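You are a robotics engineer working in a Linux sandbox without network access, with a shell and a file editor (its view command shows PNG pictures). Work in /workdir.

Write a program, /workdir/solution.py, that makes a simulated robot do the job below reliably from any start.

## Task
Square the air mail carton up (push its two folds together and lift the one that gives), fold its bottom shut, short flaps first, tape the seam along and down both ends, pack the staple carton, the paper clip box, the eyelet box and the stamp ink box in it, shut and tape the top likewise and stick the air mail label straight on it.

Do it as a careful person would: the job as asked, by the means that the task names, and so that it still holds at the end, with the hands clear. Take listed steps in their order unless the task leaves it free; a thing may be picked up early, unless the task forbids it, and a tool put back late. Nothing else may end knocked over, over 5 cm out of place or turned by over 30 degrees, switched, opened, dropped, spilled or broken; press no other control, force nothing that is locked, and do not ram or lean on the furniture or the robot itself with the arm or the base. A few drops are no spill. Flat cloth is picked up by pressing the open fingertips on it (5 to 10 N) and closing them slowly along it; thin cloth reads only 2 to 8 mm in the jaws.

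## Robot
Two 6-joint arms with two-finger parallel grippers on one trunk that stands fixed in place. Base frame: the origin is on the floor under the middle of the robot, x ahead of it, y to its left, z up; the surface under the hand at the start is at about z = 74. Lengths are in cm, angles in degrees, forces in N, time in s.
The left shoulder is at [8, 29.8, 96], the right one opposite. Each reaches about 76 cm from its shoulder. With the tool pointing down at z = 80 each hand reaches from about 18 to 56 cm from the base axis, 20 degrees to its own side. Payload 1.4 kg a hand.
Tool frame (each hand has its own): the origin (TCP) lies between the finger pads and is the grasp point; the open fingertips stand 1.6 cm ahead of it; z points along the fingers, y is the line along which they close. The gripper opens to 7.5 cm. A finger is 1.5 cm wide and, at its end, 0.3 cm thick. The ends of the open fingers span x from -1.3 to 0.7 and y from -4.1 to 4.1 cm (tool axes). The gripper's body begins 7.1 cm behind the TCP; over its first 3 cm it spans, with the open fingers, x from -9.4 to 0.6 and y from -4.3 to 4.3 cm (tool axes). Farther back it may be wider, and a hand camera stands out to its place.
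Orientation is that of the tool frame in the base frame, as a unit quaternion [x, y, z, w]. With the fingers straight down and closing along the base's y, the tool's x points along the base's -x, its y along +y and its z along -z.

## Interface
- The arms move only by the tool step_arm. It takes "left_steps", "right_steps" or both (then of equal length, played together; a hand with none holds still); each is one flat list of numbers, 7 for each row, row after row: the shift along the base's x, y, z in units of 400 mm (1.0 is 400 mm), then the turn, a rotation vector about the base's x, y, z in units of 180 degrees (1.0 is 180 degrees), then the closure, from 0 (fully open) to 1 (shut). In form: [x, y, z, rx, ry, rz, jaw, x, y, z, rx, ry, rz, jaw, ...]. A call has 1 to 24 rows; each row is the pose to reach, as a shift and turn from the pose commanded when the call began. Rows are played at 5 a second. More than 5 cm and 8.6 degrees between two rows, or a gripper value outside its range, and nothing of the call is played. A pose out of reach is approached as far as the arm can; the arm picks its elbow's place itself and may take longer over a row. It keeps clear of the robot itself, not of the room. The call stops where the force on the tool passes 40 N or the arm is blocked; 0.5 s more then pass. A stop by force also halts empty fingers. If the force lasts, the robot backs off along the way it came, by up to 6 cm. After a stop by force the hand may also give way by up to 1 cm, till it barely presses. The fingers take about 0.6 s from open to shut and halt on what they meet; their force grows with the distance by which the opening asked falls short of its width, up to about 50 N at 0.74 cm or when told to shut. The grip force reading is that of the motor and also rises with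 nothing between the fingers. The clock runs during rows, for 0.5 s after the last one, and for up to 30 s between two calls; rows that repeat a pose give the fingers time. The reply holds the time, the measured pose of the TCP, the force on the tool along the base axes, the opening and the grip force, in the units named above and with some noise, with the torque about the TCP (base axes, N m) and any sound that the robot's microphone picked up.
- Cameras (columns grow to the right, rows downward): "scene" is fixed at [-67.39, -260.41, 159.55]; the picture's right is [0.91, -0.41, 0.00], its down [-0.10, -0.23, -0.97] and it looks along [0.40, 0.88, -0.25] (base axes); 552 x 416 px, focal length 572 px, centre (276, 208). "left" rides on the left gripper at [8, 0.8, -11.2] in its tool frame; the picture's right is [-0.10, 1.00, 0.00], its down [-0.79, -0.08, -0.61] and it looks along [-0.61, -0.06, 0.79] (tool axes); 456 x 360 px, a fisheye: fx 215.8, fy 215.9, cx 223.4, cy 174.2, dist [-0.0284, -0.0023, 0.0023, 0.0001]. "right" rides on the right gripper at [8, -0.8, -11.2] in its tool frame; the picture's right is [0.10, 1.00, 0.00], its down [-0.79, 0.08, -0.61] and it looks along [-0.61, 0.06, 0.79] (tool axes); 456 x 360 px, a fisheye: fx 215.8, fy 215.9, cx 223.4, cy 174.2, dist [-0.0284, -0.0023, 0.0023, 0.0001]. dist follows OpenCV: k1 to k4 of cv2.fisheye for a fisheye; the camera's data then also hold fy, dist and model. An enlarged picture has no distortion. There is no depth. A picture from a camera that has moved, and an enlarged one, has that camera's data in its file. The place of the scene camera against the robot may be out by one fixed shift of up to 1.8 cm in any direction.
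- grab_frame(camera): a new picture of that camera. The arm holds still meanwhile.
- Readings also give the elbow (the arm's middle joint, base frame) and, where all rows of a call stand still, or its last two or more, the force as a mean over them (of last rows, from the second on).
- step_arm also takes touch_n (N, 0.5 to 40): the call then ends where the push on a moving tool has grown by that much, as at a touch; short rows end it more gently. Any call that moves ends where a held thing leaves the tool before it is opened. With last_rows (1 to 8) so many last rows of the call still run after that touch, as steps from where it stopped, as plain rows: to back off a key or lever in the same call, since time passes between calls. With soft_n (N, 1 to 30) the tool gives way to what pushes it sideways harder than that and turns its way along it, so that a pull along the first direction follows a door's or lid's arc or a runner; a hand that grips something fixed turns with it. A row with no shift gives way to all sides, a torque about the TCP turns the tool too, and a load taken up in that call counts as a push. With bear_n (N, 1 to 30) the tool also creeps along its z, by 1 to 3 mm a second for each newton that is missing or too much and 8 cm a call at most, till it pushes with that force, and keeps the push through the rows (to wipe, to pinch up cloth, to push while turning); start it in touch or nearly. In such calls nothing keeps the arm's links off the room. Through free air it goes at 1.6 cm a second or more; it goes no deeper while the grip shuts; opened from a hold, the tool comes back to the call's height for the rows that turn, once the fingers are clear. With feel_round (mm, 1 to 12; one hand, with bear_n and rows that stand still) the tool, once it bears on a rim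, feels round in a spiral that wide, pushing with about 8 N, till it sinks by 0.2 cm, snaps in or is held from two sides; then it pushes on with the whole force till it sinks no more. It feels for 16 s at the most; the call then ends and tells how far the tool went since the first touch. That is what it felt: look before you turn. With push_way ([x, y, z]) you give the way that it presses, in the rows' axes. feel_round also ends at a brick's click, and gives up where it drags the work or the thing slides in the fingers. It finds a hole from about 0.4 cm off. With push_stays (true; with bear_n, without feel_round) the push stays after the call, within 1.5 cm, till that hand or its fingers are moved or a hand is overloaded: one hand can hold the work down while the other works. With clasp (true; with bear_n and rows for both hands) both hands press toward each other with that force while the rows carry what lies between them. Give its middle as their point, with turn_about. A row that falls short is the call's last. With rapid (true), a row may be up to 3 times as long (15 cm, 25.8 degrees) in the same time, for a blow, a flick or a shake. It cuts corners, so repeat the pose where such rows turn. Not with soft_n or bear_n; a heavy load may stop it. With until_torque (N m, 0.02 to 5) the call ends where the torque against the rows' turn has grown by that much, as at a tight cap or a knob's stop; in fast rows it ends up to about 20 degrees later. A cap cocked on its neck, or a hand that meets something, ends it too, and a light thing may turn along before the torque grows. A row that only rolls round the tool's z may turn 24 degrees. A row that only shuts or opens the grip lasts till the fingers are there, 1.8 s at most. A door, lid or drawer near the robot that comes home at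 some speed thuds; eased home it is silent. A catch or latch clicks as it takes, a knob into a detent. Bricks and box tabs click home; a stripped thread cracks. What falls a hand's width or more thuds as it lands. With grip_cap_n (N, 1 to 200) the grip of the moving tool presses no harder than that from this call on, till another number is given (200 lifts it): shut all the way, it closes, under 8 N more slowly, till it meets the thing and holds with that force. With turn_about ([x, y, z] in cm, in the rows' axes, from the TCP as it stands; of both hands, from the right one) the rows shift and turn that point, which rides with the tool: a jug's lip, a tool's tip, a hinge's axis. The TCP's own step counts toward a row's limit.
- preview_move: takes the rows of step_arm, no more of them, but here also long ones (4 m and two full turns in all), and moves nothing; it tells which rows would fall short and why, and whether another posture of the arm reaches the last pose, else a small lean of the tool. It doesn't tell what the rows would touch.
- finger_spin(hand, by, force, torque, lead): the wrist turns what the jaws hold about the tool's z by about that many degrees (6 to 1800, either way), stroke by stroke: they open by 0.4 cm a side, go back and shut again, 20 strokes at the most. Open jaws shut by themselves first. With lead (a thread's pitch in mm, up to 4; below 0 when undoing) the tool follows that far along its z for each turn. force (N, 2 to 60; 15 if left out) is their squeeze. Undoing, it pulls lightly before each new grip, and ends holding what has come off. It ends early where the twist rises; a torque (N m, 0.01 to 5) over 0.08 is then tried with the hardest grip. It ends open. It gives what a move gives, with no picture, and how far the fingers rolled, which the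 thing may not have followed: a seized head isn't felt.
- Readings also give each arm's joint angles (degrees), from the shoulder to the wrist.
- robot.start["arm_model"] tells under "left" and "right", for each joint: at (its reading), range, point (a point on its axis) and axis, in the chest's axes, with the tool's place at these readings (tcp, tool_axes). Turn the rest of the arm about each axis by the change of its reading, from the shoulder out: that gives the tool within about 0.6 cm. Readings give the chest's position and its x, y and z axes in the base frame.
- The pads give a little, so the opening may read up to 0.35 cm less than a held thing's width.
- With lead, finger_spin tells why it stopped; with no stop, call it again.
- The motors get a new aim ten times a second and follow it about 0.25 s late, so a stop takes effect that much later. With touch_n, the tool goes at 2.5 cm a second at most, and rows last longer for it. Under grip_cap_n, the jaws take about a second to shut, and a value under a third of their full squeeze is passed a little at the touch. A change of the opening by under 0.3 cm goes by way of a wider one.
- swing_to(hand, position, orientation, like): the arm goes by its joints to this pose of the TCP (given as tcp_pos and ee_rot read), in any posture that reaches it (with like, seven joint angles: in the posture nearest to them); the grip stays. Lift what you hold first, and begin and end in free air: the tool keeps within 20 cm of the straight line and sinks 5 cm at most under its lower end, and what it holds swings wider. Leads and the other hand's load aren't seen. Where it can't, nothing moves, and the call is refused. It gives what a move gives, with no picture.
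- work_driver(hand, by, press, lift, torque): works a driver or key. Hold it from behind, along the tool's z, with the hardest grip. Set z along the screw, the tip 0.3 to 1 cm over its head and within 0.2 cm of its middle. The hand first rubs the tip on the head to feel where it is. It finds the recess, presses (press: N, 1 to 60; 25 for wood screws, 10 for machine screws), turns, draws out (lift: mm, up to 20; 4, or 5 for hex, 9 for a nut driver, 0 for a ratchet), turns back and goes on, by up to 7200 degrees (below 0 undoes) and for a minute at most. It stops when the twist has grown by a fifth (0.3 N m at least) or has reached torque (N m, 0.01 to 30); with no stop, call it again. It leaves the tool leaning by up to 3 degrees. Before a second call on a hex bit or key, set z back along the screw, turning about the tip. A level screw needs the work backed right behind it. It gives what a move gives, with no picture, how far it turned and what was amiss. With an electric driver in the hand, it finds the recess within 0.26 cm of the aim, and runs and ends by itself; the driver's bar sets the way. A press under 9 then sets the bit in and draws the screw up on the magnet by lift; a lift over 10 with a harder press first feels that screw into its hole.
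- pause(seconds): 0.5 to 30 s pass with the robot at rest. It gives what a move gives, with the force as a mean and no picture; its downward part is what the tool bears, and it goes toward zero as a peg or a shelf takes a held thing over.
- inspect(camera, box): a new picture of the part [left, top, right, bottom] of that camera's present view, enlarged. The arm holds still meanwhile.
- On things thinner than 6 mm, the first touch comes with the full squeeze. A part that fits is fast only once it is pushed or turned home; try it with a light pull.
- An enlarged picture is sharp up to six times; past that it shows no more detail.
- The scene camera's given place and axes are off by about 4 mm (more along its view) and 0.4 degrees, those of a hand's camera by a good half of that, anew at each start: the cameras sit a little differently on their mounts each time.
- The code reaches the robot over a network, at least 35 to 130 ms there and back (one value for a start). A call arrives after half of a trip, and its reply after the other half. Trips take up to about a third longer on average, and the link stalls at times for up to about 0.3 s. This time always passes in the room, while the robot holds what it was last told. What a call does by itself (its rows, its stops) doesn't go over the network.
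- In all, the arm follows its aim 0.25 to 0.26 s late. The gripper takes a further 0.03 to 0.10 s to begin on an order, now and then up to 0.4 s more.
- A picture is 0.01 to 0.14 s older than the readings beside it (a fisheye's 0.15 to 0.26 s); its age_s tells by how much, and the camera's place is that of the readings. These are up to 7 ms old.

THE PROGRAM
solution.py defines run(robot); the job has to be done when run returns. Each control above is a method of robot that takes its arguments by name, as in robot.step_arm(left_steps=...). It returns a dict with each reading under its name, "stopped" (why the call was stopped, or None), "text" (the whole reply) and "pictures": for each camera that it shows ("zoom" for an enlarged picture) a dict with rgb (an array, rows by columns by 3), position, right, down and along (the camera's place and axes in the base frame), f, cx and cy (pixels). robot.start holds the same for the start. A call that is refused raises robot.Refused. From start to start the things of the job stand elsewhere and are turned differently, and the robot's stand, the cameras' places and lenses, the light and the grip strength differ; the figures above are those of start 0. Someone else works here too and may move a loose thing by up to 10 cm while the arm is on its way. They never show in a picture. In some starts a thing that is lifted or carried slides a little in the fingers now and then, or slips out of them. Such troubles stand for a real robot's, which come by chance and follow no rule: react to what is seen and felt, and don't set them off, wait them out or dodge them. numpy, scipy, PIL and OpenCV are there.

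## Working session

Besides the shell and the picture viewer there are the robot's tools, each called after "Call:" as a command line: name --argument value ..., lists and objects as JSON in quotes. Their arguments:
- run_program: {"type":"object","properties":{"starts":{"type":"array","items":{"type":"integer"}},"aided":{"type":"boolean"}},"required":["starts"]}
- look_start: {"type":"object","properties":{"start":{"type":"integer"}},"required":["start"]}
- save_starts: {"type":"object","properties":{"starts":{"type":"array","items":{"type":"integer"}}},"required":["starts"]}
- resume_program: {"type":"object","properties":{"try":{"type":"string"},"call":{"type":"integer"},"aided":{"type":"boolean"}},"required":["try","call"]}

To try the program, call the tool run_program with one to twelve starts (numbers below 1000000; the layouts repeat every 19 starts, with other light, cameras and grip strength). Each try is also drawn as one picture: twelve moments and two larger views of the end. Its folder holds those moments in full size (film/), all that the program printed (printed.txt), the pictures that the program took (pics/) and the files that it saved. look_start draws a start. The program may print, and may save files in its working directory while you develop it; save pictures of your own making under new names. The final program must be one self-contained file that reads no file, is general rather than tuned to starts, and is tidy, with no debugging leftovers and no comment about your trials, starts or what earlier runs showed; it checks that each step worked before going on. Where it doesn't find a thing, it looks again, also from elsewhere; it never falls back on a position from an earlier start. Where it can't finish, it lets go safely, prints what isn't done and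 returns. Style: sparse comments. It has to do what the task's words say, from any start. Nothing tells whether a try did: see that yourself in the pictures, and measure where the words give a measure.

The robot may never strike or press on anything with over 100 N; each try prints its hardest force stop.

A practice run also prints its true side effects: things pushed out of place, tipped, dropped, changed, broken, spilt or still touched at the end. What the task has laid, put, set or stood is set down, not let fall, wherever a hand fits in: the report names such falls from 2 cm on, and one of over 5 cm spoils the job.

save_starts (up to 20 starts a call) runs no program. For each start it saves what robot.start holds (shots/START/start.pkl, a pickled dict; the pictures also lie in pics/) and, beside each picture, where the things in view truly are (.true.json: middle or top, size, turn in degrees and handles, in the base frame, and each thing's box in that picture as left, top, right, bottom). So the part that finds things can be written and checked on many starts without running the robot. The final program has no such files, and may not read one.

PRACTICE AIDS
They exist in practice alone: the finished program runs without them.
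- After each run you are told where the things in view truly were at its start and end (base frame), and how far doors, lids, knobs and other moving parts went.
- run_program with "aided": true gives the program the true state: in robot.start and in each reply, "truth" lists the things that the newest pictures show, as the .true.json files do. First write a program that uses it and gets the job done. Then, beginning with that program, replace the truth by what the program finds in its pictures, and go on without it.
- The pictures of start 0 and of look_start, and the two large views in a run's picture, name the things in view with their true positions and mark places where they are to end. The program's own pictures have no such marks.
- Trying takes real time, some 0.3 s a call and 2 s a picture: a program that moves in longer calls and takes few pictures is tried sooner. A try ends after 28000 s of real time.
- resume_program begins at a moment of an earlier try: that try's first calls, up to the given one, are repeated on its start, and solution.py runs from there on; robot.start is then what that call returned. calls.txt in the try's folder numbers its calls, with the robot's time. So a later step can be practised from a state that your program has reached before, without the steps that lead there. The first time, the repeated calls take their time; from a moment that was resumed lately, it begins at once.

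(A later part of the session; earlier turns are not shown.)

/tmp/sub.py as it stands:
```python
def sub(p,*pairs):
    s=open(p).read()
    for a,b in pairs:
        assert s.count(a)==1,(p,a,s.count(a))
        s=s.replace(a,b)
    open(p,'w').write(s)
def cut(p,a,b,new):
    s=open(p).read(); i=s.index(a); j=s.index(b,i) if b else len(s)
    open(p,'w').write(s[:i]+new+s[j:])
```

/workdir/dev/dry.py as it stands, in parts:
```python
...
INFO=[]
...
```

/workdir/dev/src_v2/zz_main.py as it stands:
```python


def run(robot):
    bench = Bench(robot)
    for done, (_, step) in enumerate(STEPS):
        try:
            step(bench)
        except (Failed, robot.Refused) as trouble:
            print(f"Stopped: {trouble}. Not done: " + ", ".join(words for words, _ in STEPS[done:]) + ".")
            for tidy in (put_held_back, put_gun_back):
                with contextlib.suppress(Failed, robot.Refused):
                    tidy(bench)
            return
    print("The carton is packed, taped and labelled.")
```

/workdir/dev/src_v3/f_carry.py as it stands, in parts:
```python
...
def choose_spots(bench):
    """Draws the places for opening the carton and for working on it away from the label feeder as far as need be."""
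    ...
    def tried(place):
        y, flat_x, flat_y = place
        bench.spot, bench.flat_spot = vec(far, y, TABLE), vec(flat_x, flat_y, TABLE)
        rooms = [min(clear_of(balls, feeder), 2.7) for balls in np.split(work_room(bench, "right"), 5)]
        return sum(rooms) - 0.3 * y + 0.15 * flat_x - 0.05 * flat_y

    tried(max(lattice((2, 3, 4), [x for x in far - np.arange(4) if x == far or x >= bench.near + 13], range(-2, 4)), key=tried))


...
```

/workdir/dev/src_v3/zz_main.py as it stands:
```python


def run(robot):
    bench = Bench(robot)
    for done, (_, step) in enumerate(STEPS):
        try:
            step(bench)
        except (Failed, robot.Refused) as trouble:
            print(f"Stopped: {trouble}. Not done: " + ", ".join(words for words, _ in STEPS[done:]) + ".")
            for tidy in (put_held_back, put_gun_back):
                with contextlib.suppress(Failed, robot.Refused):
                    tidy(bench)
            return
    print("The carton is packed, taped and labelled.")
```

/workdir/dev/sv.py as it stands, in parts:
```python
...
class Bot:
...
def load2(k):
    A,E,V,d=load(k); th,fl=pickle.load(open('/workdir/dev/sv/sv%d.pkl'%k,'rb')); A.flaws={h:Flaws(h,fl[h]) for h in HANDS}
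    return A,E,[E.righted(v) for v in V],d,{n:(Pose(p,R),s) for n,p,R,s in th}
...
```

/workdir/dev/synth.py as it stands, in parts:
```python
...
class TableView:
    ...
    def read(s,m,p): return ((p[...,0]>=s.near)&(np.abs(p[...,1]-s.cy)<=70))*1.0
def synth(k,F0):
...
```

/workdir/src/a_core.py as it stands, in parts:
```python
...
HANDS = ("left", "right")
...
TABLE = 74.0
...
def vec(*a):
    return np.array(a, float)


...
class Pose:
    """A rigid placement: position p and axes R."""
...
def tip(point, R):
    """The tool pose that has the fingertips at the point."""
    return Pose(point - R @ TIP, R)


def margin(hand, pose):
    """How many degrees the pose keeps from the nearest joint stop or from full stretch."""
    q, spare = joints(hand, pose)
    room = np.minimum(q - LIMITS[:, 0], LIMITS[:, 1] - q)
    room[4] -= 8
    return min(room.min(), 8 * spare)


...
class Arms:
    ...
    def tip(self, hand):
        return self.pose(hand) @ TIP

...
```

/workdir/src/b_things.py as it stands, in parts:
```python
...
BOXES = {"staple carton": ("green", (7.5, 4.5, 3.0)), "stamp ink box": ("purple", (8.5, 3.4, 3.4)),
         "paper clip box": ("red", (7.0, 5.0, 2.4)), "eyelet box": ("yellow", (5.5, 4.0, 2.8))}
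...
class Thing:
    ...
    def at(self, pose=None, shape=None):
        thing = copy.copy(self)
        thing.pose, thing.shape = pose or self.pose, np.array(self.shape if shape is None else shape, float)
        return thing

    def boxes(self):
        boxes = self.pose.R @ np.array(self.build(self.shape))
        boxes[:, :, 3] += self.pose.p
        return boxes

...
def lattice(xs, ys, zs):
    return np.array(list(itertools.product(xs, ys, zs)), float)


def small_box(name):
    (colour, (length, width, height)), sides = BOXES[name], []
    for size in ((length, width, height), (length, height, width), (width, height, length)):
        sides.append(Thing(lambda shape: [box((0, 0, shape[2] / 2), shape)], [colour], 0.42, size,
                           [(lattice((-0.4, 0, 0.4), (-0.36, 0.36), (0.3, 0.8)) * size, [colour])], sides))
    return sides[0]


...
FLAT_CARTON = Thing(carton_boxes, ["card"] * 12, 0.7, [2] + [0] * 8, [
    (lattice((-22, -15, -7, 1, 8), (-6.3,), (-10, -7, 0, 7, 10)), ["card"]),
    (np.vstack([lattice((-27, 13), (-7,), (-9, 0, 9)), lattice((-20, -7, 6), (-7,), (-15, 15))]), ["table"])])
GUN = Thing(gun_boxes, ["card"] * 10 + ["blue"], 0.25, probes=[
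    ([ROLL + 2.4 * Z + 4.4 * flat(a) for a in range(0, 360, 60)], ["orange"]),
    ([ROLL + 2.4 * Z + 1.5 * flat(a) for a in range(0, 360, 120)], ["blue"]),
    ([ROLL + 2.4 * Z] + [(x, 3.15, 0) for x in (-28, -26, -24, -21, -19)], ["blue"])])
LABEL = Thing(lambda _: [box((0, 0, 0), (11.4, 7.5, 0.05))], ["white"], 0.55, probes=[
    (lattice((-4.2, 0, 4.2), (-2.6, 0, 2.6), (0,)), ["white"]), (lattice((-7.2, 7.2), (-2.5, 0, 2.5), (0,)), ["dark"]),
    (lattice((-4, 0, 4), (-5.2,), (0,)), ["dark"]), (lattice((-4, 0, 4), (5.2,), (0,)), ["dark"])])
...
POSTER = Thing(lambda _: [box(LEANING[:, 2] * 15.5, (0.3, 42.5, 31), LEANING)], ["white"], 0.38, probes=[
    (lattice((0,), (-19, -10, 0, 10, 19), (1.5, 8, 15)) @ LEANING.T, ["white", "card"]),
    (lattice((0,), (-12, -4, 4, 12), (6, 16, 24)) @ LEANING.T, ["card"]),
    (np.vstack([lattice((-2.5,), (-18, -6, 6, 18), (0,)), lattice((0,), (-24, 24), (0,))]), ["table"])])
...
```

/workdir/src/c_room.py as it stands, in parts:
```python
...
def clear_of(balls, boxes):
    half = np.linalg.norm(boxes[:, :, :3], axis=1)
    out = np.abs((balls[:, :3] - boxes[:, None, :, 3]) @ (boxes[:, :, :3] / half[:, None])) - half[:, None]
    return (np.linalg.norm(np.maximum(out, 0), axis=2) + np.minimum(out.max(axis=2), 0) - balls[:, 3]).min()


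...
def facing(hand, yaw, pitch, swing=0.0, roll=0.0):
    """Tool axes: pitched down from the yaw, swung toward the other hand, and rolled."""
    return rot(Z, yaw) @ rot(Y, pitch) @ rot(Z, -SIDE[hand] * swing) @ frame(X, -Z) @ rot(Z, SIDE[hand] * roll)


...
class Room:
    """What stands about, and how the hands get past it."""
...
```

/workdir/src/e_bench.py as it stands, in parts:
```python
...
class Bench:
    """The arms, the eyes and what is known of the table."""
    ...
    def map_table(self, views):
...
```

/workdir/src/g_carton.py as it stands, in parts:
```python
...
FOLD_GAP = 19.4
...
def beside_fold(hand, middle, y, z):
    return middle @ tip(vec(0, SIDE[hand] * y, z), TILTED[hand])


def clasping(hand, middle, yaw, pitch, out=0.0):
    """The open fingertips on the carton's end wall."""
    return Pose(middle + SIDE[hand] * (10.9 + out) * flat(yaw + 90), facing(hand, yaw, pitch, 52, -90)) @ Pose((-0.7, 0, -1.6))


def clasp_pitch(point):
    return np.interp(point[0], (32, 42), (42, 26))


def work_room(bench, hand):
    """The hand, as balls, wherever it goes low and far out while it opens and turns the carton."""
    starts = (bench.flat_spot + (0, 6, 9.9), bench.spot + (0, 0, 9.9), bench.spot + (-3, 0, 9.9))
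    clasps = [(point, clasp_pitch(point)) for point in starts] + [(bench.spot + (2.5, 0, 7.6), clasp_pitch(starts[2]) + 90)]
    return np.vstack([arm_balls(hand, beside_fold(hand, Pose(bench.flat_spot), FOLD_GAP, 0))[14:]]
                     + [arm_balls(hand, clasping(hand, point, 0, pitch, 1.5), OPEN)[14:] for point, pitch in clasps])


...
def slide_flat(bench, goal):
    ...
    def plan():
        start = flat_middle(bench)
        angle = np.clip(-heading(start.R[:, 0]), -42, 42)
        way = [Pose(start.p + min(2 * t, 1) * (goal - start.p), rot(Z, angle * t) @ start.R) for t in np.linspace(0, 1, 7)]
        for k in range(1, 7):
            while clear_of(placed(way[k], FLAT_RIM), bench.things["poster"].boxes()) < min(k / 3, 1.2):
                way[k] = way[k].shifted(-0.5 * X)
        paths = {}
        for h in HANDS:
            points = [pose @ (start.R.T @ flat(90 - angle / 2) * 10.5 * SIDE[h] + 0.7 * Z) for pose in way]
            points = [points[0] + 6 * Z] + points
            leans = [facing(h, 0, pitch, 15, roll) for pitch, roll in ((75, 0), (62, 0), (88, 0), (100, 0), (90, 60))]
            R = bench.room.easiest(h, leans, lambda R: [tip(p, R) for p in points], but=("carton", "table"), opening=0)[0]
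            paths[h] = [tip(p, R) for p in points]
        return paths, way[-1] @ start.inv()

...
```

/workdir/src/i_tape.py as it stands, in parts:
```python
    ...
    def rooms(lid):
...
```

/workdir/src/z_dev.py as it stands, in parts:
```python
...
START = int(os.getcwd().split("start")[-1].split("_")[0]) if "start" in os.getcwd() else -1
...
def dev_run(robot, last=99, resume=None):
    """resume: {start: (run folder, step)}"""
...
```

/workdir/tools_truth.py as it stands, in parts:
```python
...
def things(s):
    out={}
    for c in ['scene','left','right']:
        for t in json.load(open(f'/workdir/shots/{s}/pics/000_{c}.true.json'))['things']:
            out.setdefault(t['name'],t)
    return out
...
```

```bash
cd /workdir; cat src/h_fold.py; cat final.sh; cat /tmp/unused.py | head -30
```

```text
# ---------------------------------------------------------------- folding the flaps

LONG, SHORT, SETTLE = (0, 2), (1, 3), 12
PLOUGH = {"left": vec(-5.2, 1.9, -2.5), "right": vec(0.65, -2.3, -3.5)}


def swung(inward, angle):
    """The way in which a flap points when it is folded so far."""
    return np.cos(np.radians(angle)) * Z + np.sin(np.radians(angle)) * inward


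def flaps(bench, pair):
    carton = bench.things["carton"]
    return carton.shape[np.add(pair, upper(carton))]


def note_flaps(bench, pair, angles):
    carton = bench.things["carton"] = bench.things["carton"].at()
    carton.shape[np.add(pair, upper(carton))] = angles


def check_flaps(bench, pair):
    """Looks at these two upper flaps, which may be more open than is hoped, and gives their angles."""
    def agreement(angles):
        note_flaps(bench, pair, angles)
        carton, total = bench.things["carton"], 0
        for view in views:
            which, _, points, out = view.outline(carton.colours, carton.boxes())
            if len(which):
                miss = view.edges(carton.colours[which], points, out, 5)
                total += np.sum(np.abs(miss) < 2.5) - np.sum(miss > 99)
        return total

    views, hoped = [], flaps(bench, pair)
    for place in LOOKOUTS:
        views += bench.look_from(place)
        bench.see("carton", views, LOOSE)
        best = flaps(bench, pair)
        for k in (0, 1):
            trials = [best] + [np.where(np.arange(2) == k, angle, best) for angle in np.arange(0, best[k] - 9, 6)]
            best = trials[np.argmax([agreement(angles) + 8 * (angles is best) for angles in trials])]
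        note_flaps(bench, pair, best)
        if bench.see("carton", views, LOOSE):
            return flaps(bench, pair)
    note_flaps(bench, pair, hoped)
    bench.seek("carton", LOOSE)
    return flaps(bench, pair)


def reach_carton(bench, plan, slack):
    """Has the carton square before the robot and the shut hands at the planned poses beside it."""
    for _ in range(4):
        herd(bench, slack=slack)
        if bench.hover("carton", plan, 0, LOOSE):
            return
    raise Failed("the carton does not stay where it is seen")


def spread_long(bench):
    """Bends the long flaps outward from within, out of the short ones' way."""
    def at(h, out, up, force=(0, 0)):
        rim = rim_of(bench.things["carton"])
        R = facing(h, heading(rim.R[:, 0]) - 90, 84 + 12 * SIDE[h], 42, 90)
        return tip(rim @ (3 * SIDE[h], out * SIDE[h], up), R), rim.R @ (0, force[0] * SIDE[h], force[1])

    def arc(h):
        last = -18 - 0.5 * max(flaps(bench, LONG).max(), 0)
        return [at(h, 6.7 - 4.6 * np.sin(a), 4.6 * np.cos(a), (3 * np.cos(a), 3 * np.sin(a)))
                for a in np.radians(np.linspace(45, last, 5))]

    reach_carton(bench, lambda: {h: at(h, 0, 10)[0] for h in HANDS}, 2)
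    if not bench.both(lambda h: [at(h, 0, 3.4)] + arc(h), speed=7):
        bench.arms.wait(3)
    bench.both(lambda h: [at(h, 4, 4.6), at(h, 2, 10)], speed=10)
    note_flaps(bench, LONG, -5)


def fold_short(bench):
    """Bends both short flaps far past flat and holds them there, so that they spring back to level."""
    arms = bench.arms

    def at(h, angle, force=0.0, swing=42):
        rim = rim_of(bench.things["carton"])
        inward = -SIDE[h] * rim.R[:, 0]
        way = swung(inward, angle + 90)
        point = rim.p - 10.7 * inward - 0.4 * Z + 5.3 * swung(inward, angle) - 0.5 * way
        return tip(point, facing(h, heading(rim.R[:, 0]) - 90, 78 if swing > 30 else 88, swing, 90)), force * way

    def jams():
        return bench.both(lambda h: [at(h, -25)] + [at(h, angle, 3) for angle in (0, 20, 45)], speed=7) or not all(
            arms.pose(h).near(arms.want[h], 2.5, 20) for h in HANDS)

    reach_carton(bench, lambda: {h: at(h, -50)[0].shifted(3 * Z) for h in HANDS}, 1)
    if jams():
        bench.both(lambda h: [at(h, -10), at(h, -50)[0].shifted(3 * Z)], speed=10)
        return False
    if not bench.both(lambda h: [at(h, 65, 3), at(h, 90, 3)] + [at(h, angle, 3, 24) for angle in (105, 125, 146)], speed=7):
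        arms.wait(SETTLE)
    bench.both(lambda h: [at(h, angle, 0, 24) for angle in (120, 90, 55)] + [at(h, 60, 0, 50)[0].shifted(9.5 * Z)], speed=10)
    note_flaps(bench, SHORT, 93)
    return check_flaps(bench, SHORT).min() > 70


def fold_long(bench):
    """Ploughs the long flaps down with the sides of the fingers; they spring back to a roof."""
    arms = bench.arms

    def at(h, angle, share=0.0):
        rim = rim_of(bench.things["carton"])
        yaw, inward = heading(rim.R[:, 0]) - 90, -SIDE[h] * rim.R[:, 1]
        slope = np.interp(angle, (0, 30, 50, 70, 85), (45, 50, 62, 78, 86))
        R = facing(h, yaw, slope + 14, 55) if h == "left" else facing(h, yaw, 110 - slope, 55, 45)
        edge = rim @ (2.5 * SIDE[h], 7.2 * SIDE[h], 0) + FLAP * swung(inward, angle)
        way = np.clip(angle + 8, 35, 90)
        return Pose(edge - R @ PLOUGH[h], R), 7 * share / np.cos(np.radians(way - max(angle, 0))) * swung(inward, way + 90)

    first = min(flaps(bench, LONG).min(), 20)
    reach_carton(bench, lambda: {h: at(h, first - 10)[0].shifted(6.5 * Z) for h in HANDS}, 2)
    arms.point.update(PLOUGH)
    if not (bench.both(lambda h: at(h, first - 10), speed=10) or bench.both(
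            lambda h: [at(h, first + rise, share) for rise, share in ((0, 0.3), (8, 0.8), (20, 1))]
            + [at(h, angle, 1) for angle in (42, 55, 70, 88)], speed=4, hold=1)):
        arms.wait(8)
    bench.both(lambda h: [at(h, 70, 0.4), at(h, 50), at(h, 30), at(h, 30)[0].shifted(5 * Z)], speed=8)
    arms.point.update(left=TIP, right=TIP)
    note_flaps(bench, LONG, 52)
    return check_flaps(bench, LONG).min() > 40


def fold_shut(bench):
    for attempt in range(4):
        if attempt or upper(bench.things["carton"]) > 1:
            spread_long(bench)
        if fold_short(bench) and (fold_long(bench) or fold_long(bench)):
            return
    raise Failed("the flaps did not fold")
#!/bin/bash
cd /workdir; cat src/[a-y]*.py src/zz_main.py > solution.py; python3 -m py_compile solution.py && echo built final
import ast,re,glob,collections
src=''.join(open(f).read() for f in sorted(glob.glob('/workdir/src/[a-y]*.py'))+['/workdir/src/zz_main.py'])
T=ast.parse(src); loads=collections.Counter()
for n in ast.walk(T):
    if isinstance(n,ast.Name) and isinstance(n.ctx,ast.Load): loads[n.id]+=1
    if isinstance(n,ast.Attribute) and isinstance(n.ctx,ast.Load): loads[n.attr]+=1
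for n in ast.walk(T):
    name=n.name if isinstance(n,(ast.FunctionDef,ast.ClassDef)) else n.id if isinstance(n,ast.Name) and isinstance(n.ctx,ast.Store) else n.attr if isinstance(n,ast.Attribute) and isinstance(n.ctx,ast.Store) else n.arg if isinstance(n,ast.arg) else None
    if name and not loads[name] and not name.startswith('_'): print('unused',name,n.lineno)
for fn in ast.walk(T):
    if isinstance(fn,ast.FunctionDef):
        L={x.id for x in ast.walk(fn) if isinstance(x,ast.Name) and isinstance(x.ctx,ast.Load)}
        for x in ast.walk(fn):
            name=x.id if isinstance(x,ast.Name) and isinstance(x.ctx,ast.Store) else x.arg if isinstance(x,ast.arg) else None
            if name and name not in L and name not in ('_','self'): print('local',fn.name,name)
print(len(src.split('\n')),'lines; longest',max(map(len,src.split('\n'))), sum(len(l)>130 for l in src.split('\n')))
```

```bash
cd /workdir; cp -r src dev/src_v2_final; python3 - <<'E'
exec(open('/tmp/sub.py').read())
sub('/workdir/src/g_carton.py',
("""            leans = [facing(h, 0, pitch, 15, roll) for pitch, roll in ((75, 0), (62, 0), (88, 0), (100, 0), (90, 60))]
            R = bench.room.easiest(h, leans, lambda R: [tip(p, R) for p in points], but=("carton", "table"), opening=0)[0]
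""","""            leans = [facing(h, 0, pitch, 15, roll) for pitch, roll in ((75, 0), (62, 0), (88, 0), (100, 0), (90, 60), (50, 0))]
            R = bench.room.easiest(h, leans, lambda R: [tip(p, R) for p in points], but=("carton", "table"), opening=0)[0]
"""))
sub('/workdir/src/zz_main.py',
("except (Failed, robot.Refused) as trouble:","except Exception as trouble:"),
("contextlib.suppress(Failed, robot.Refused)","contextlib.suppress(Exception)"))
E
cat > dev/dry_patch.py <<'E'
_ea=Room.easiest
def easiest(s,hand,options,*a,**k):
    r=_ea(s,hand,options,*a,**k)
    if sys._getframe(1).f_code.co_name=='plan' and r[0] is options[-1]: INFO.append('%s50(%.1f vs %.1f)'%(hand[0],r[1],_ea(s,hand,options[:-1],*a,**k)[1]))
    return r
Room.easiest=easiest
E
export OMP_NUM_THREADS=1 OPENBLAS_NUM_THREADS=1; (FROM=1 python3 dev/dry.py 2 $(seq 0 11) > /tmp/a.txt 2>&1 & FROM=1 python3 dev/dry.py 2 $(seq 12 18) 166 134 100 153 > /tmp/b.txt 2>&1; wait); cat /tmp/a.txt /tmp/b.txt | cut -c1-260
```

```text
0 spot 42 2 flat 42 -2 park (36 -40) 43 t=99 n=71 pics=14 cpu=3 
1 spot 42 2 flat 42 0 park (34 -52) 25 t=85 n=57 pics=12 cpu=2 
    take_up: r-robot -0.6
2 spot 42 2 flat 42 -2 park (31 -52) 25 t=104 n=71 pics=14 cpu=2 
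    set_down: r-feeder 1.0; take_up: l-stamp 1.4
3 spot 42 2 flat 42 -2 park (37 -40) 49 t=132 n=93 pics=20 cpu=3 
4 spot 42 4 flat 41 3 park (34 -38) 67 t=82 n=57 pics=12 cpu=2 
5 spot 42 2 flat 39 -1 park (36 -38) 43 t=105 n=79 pics=18 cpu=3 
6 spot 36 2 flat 36 -2 park (35 -40) 43 t=112 n=86 pics=16 cpu=3 
7 spot 42 2 flat 42 -2 park (35 -40) 43 t=96 n=71 pics=14 cpu=3 
8 spot 42 2 flat 42 -2 park (36 -40) 43 t=84 n=57 pics=12 cpu=2 
9 spot 43 2 flat 43 -2 park (36 -40) 43 t=135 n=99 pics=18 cpu=3 
10 spot 43 2 flat 43 -2 park (36 -40) 49 t=117 n=85 pics=16 cpu=2 
11 spot 42 2 flat 42 -2 park (31 -40) 43 t=122 n=85 pics=16 cpu=3 
    take_up: r-robot -0.6
12 spot 42 2 flat 42 -1 park (34 -40) 49 t=118 n=85 pics=16 cpu=3 
    set_down: r-label 1.3
13 spot 42 2 flat 42 -2 park (37 -40) 49 t=101 n=71 pics=14 cpu=3 
14 spot 42 2 flat 42 -2 park (37 -40) 49 t=103 n=73 pics=20 cpu=3 
    take_up: l-stamp 1.1
15 spot 42 2 flat 42 -2 park (28 -40) 55 t=115 n=85 pics=16 cpu=3 
16 spot 42 2 flat 42 -2 park (37 -40) 49 t=128 n=93 pics=19 cpu=3 
17 spot 42 2 flat 42 -2 park (36 -40) 49 t=134 n=101 pics=24 cpu=3 
18 spot 42 2 flat 42 -2 park (37 -40) 49 t=137 n=99 pics=18 cpu=3 
    take_up: r-label 1.3
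166 spot 43 2 flat 43 -2 park (36 -40) 49 t=127 n=94 pics=20 cpu=3 
    near 30 cy 5 cart 52,20,80 gun 49,-27,18 lab 62,-44,-28 post 79,15,1 boxes 51,56,68 62,51,37 68,39,-155 41,58,103
    r50(3.5 vs -1.0) r50(3.5 vs -1.0) r50(3.5 vs -1.0) 
    take_up: l-stamp 1.4
134 spot 42 4 flat 39 3 park (33 -42) 31 t=108 n=81 pics=24 cpu=3 
    near 25 cy 10 cart 48,16,-156 gun 45,-15,19 lab 48,-31,31 post 73,18,-2 boxes 34,40,144 62,37,-150 51,63,159 47,54,83
    
    open_flat: r-feeder -2.2, r-label 0.0
100 spot 42 2 flat 42 -2 park (37 -40) 49 t=105 n=65 pics=15 cpu=3 
    near 25 cy 5 cart 50,14,-34 gun 45,-18,3 lab 54,-49,-36 post 76,14,8 boxes 65,51,-83 44,45,-168 46,56,155 56,41,-119
    
153 spot 42 2 flat 39 3 park (35 -38) 61 t=84 n=59 pics=18 cpu=2 
    near 25 cy 10 cart 43,13,92 gun 42,-11,-6 lab 53,-28,-1 post 72,12,-18 boxes 39,48,-104 36,60,-146 57,46,47 57,62,-158
    
    set_down: r-label 1.2; open_flat: r-feeder 1.3, r-label -1.0
```

```bash
cd /workdir; cat > /tmp/sp.py <<'E'
exec(open('/workdir/dev/sv.py').read()); exec(open('/workdir/dev/synth.py').read())
KINDS={"gun":GUN,"label":LABEL,"poster":POSTER,**{n:small_box(n) for n in BOXES}}
print('left margin of first clasp: rows flat_x, cols flat_y 0..6')
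for x in (33,35,37,39,42,45,48):
    print(x,[round(min(margin('left',clasping('left',vec(x,y+6,83.9+up),0,clasp_pitch(vec(x,0,0)),o)) for o,up in ((0,0),(1.5,0),(5,3)))) for y in range(7)],
      'open', [round(min(margin(h,beside_fold(h,Pose((x,y,74)),FOLD_GAP,z)) for h in HANDS for z in (0,8))) for y in (-2,3,6)])
for k in [4,5,12,1,134,153,158,101]:
    A,E,V,d,F=load2(k%19); b=Bench(Bot(d['start']))
    for n,(p,s) in F.items(): b.things[n]=(FLAT_CARTON if n=='carton' else KINDS[n]).at(p)
    if k>=100: T,tv=synth(k,F); b.things.update(T)
    b.map_table([tv] if k>=100 else V[:8]); far=b.spot[0]
    feeder=np.concatenate([b.room.fixed["feeder"], b.things["label"].boxes()])
    choose_spots(b); rooms=lambda:np.array([clear_of(balls, feeder) for balls in np.split(work_room(b,"right"),5)])
    print(k,'near',b.near,b.spot,b.flat_spot,rooms())
    if k>=100:
        for sx,sy,fx,fy in ((far,4,35,3),(far,4,35,1),(far-4,4,35,2),(far-4,2,36,0),(far+4,4,46,3),(far+4,5,48,5)):
            b.spot,b.flat_spot=vec(sx,sy,74),vec(fx,fy,74); print('    ',sx,sy,fx,fy,rooms())
E
python3 /tmp/sp.py
```

```text
left margin of first clasp: rows flat_x, cols flat_y 0..6
33 [15, 14, 14, 14, 14, 14, 14] open [40, 40, 41]
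35 [14, 13, 13, 12, 12, 12, 12] open [40, 40, 40]
37 [13, 13, 12, 11, 11, 10, 10] open [40, 40, 38]
39 [13, 12, 11, 10, 10, 9, 9] open [40, 40, 36]
42 [13, 12, 11, 10, 9, 8, 7] open [39, 37, 32]
45 [14, 13, 12, 11, 10, 9, 8] open [34, 33, 28]
48 [15, 14, 13, 12, 11, 10, 9] open [29, 27, 22]
4 near 20.0 [42.  4. 74.] [41.  3. 74.] [ 2.72 13.36  8.93 10.7   2.01]
5 near 16.0 [42.  2. 74.] [39. -1. 74.] [ 2.84 10.21  7.66  9.5   0.37]
12 near 20.0 [42.  2. 74.] [42. -1. 74.] [ 2.72 13.72 11.17 12.67  4.  ]
1 near 18.0 [42.  2. 74.] [42.  0. 74.] [3.21 8.9  5.81 7.6  4.01]
134 near 25.0 [42.  4. 74.] [39.  3. 74.] [-2.25  8.71  3.11  4.6   0.44]
     42.0 4 35 3 [-0.16 10.49  3.11  4.6   0.44]
     42.0 4 35 1 [-1.86  8.88  3.11  4.6   0.44]
     38.0 4 35 2 [-1.01  9.68  5.1   6.62 -0.49]
     38.0 2 36 0 [-3.06  7.66  3.56  5.39 -0.75]
     46.0 4 46 3 [-3.95  5.09  1.25  2.63 -1.47]
     46.0 5 48 5 [-2.84  5.63  1.98  3.42 -0.62]
153 near 25.0 [42.  2. 74.] [39.  3. 74.] [-0.14  9.43  3.53  6.02  0.18]
     42.0 4 35 3 [ 3.16 11.9   4.29  6.56  0.44]
     42.0 4 35 1 [ 2.9  10.81  4.29  6.56  0.44]
     38.0 4 35 2 [ 2.98 11.33  7.28  9.15 -0.4 ]
     38.0 2 36 0 [ 1.89  9.59  6.7   8.36 -0.62]
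     46.0 4 46 3 [-3.95  5.14  1.89  3.53 -0.97]
     46.0 5 48 5 [-2.35  6.34  2.34  4.17  0.03]
158 near 20.0 [42.  4. 74.] [42.  3. 74.] [-0.83  4.46  1.03  1.85  1.19]
     42.0 4 35 3 [-1.28  7.76  1.03  1.85  1.19]
     42.0 4 35 1 [-2.98  6.19  1.03  1.85  1.19]
     38.0 4 35 2 [-2.13  6.95  2.31  3.81  1.17]
     38.0 2 36 0 [-3.95  4.92  0.86  2.23 -0.63]
     46.0 4 46 3 [0.35 3.03 1.43 1.28 3.62]
     46.0 5 48 5 [0.68 4.16 1.76 2.15 4.22]
101 near 16.0 [42.  2. 74.] [42. -1. 74.] [2.9  6.72 4.52 6.08 5.78]
     42.0 4 35 3 [ 4.42 13.18  5.94  7.43  7.5 ]
     42.0 4 35 1 [ 3.15 11.57  5.94  7.43  7.5 ]
     38.0 4 35 2 [ 3.84 12.36  7.95  9.36  6.58]
     38.0 2 36 0 [ 2.54 10.34  6.5   8.09  4.67]
     46.0 4 46 3 [5.88 9.77 5.42 5.65 8.35]
     46.0 5 48 5 [ 7.71 11.87  6.24  6.45  9.19]
```

```bash
cd /workdir; rm dev/dry_patch.py; python3 - <<'E'
exec(open('/tmp/sub.py').read())
sub('/workdir/src/f_carry.py',
("""        return sum(rooms) - 0.3 * y + 0.15 * flat_x - 0.05 * flat_y

    tried(max(lattice((2, 3, 4), [x for x in far - np.arange(4) if x == far or x >= bench.near + 13], range(-2, 4)), key=tried))
""","""        overhang = max(bench.near + 13 - flat_x, 0)
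        return sum(rooms) - 0.3 * (y + overhang + max(flat_y - 3, 0)) + 0.15 * flat_x - 0.05 * flat_y

    depths = [x for x in far - np.arange(7) if x == far or x >= max(bench.near + 11, 36)]
    tried(max(lattice((2, 3, 4), depths, range(-2, 7)), key=tried))
"""))
E
export OMP_NUM_THREADS=1 OPENBLAS_NUM_THREADS=1; (FROM=1 python3 dev/dry.py 1 $(seq 0 18) | grep spot | cut -c1-24 | tr '\n' ';' > /tmp/a.txt 2>&1 & FROM=1 python3 dev/dry.py 11 134 153 158 148 > /tmp/b.txt 2>&1; wait); cat /tmp/a.txt; echo; cat /tmp/b.txt | cut -c1-260; cat dev/r1.py; cat mk.sh
```

```text
0 spot 42 2 flat 42 -2 p;1 spot 42 2 flat 42 0 pa;2 spot 42 2 flat 42 -2 p;3 spot 42 2 flat 42 -2 p;4 spot 42 4 flat 41 3 pa;5 spot 42 2 flat 39 -1 p;6 spot 36 2 flat 36 -2 p;7 spot 42 2 flat 42 -2 p;8 spot 42 2 flat 42 -2 p;9 spot 43 2 flat 43 -2 p;10 spot 43 2 flat 43 -2 ;11 spot 42 2 flat 42 -2 ;12 spot 42 2 flat 42 -1 ;13 spot 42 2 flat 42 -2 ;14 spot 42 2 flat 42 -2 ;15 spot 42 2 flat 42 -2 ;16 spot 42 2 flat 42 -2 ;17 spot 42 2 flat 42 -2 ;18 spot 42 2 flat 42 -2 ;
134 spot 42 4 flat 36 6 park (33 -42) 31 t=821 n=455 pics=118 cpu=13 
    near 25 cy 10 cart 48,16,-156 gun 45,-15,19 lab 48,-31,31 post 73,18,-2 boxes 34,40,144 62,37,-150 51,63,159 47,54,83
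    tape(42 2 144) tape(42 2 140) label skew 0 pitch 50 hd 90 
    turn_over: r-margin 8.3, l-margin -2.5, r-feeder -0.3, r-label 1.5
153 spot 42 2 flat 36 3 park (35 -38) 61 t=785 n=428 pics=114 cpu=13 
    near 25 cy 10 cart 43,13,92 gun 42,-11,-6 lab 53,-28,-1 post 72,12,-18 boxes 39,48,-104 36,60,-146 57,46,47 57,62,-158
    tape(42 2 144) tape(42 2 140) label skew 0 pitch 50 hd 80 
    set_down: r-label 1.2; turn_over: l-margin 0.6, r-margin 6.9, r-feeder -0.7, r-label -0.1
158 spot 42 4 flat 42 6 park (30 -46) 25 t=837 n=456 pics=112 cpu=14 
    near 20 cy 10 cart 38,10,82 gun 45,-13,13 lab 37,-34,32 post 69,11,-1 boxes 52,41,-172 65,40,89 59,53,93 33,33,-134
    tape(42 2 144) tape(42 2 140) label skew -10 pitch 50 hd 90 
    set_down: r-feeder 1.0, r-label 1.0; take_up: l-stamp 1.4, r-feeder 1.0; open_flat: r-feeder 1.1; turn_over: l-margin 8.2, r-feeder 1.4
148 spot 36 4 flat 36 4 park (30 -46) 25 t=823 n=442 pics=118 cpu=14 
    near 18 cy 5 cart 29,19,-151 gun 28,-18,-5 lab 41,-36,3 post 53,6,-7 boxes 32,52,-63 23,44,16 50,43,-129 48,57,110
    tape(38 -2 136) tape(38 -4 136) label skew 10 pitch 50 hd 80 
    take_up: r-robot -0.7, r-feeder 1.0; set_down: r-feeder 1.0, r-robot -0.7; turn_over: r-margin 9.1, l-margin 8.8, l-table 1.1, r-table 1.1, r-feeder 1.5
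def run(robot): dev_run(robot)
#!/bin/bash
# usage: mk.sh files...  -> solution.py = src/[a-y]*.py + dev aids + the files
cd /workdir; cat src/[a-y]*.py src/z_dev.py "$@" > solution.py; python3 -m py_compile solution.py && echo built
```

```bash
cd /workdir; grep -n "def dev_run" -A32 src/z_dev.py; grep -n "^START" src/z_dev.py; cat > dev/r6.py <<'E'
def choose_spots(bench):
    fx, fy, sy = {21: (36, 6, 4), 33: (36, 6, 4), 35: (36, 3, 2), 22: (36, 5, 4), 37: (42, 6, 4), 23: (39, 6, 4)}[START]
    bench.spot, bench.flat_spot = vec(bench.spot[0], sy, TABLE), vec(fx, fy, TABLE)
def run(robot): dev_run(robot, 3)
E
./mk.sh dev/r6.py
```

```text
265:def dev_run(robot, last=99, resume=None):
266-    """resume: {start: (run folder, step)}"""
267-    spy, first = Spy(robot), 0
268-    if robot.start["time_s"] > 1:
269-        folder, first = resume[START]
270-        b = restore(spy, "/workdir/runs/%s/cp_%d.pkl" % (folder, first))
271-    else:
272-        b = Bench(spy); SCENE[0] = robot.start["pictures"]["scene"]
273-    BENCH[0] = b
274-    try:
275-        for k, (words, step) in list(enumerate(STEPS))[first:last + 1]:
276-            log("==== %d %s" % (k, words))
277-            step(b)
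278-            if k == 0:
279-                log("near", b.near, "ends", b.left_end, b.right_end, "spot", b.spot)
280-                for n in b.things: report(b, n)
281-            if k in (5, 9, 10): snap(middle_of(b.things['carton']) + 2 * Z, 40, 'step%d' % k)
282-            checkpoint(b, k + 1)
283-        log("FINISHED")
284-    except Exception as e:
285-        log("FAILED", repr(e) if isinstance(e, Failed) else traceback.format_exc())
7:START = int(os.getcwd().split("start")[-1].split("_")[0]) if "start" in os.getcwd() else -1
built
```

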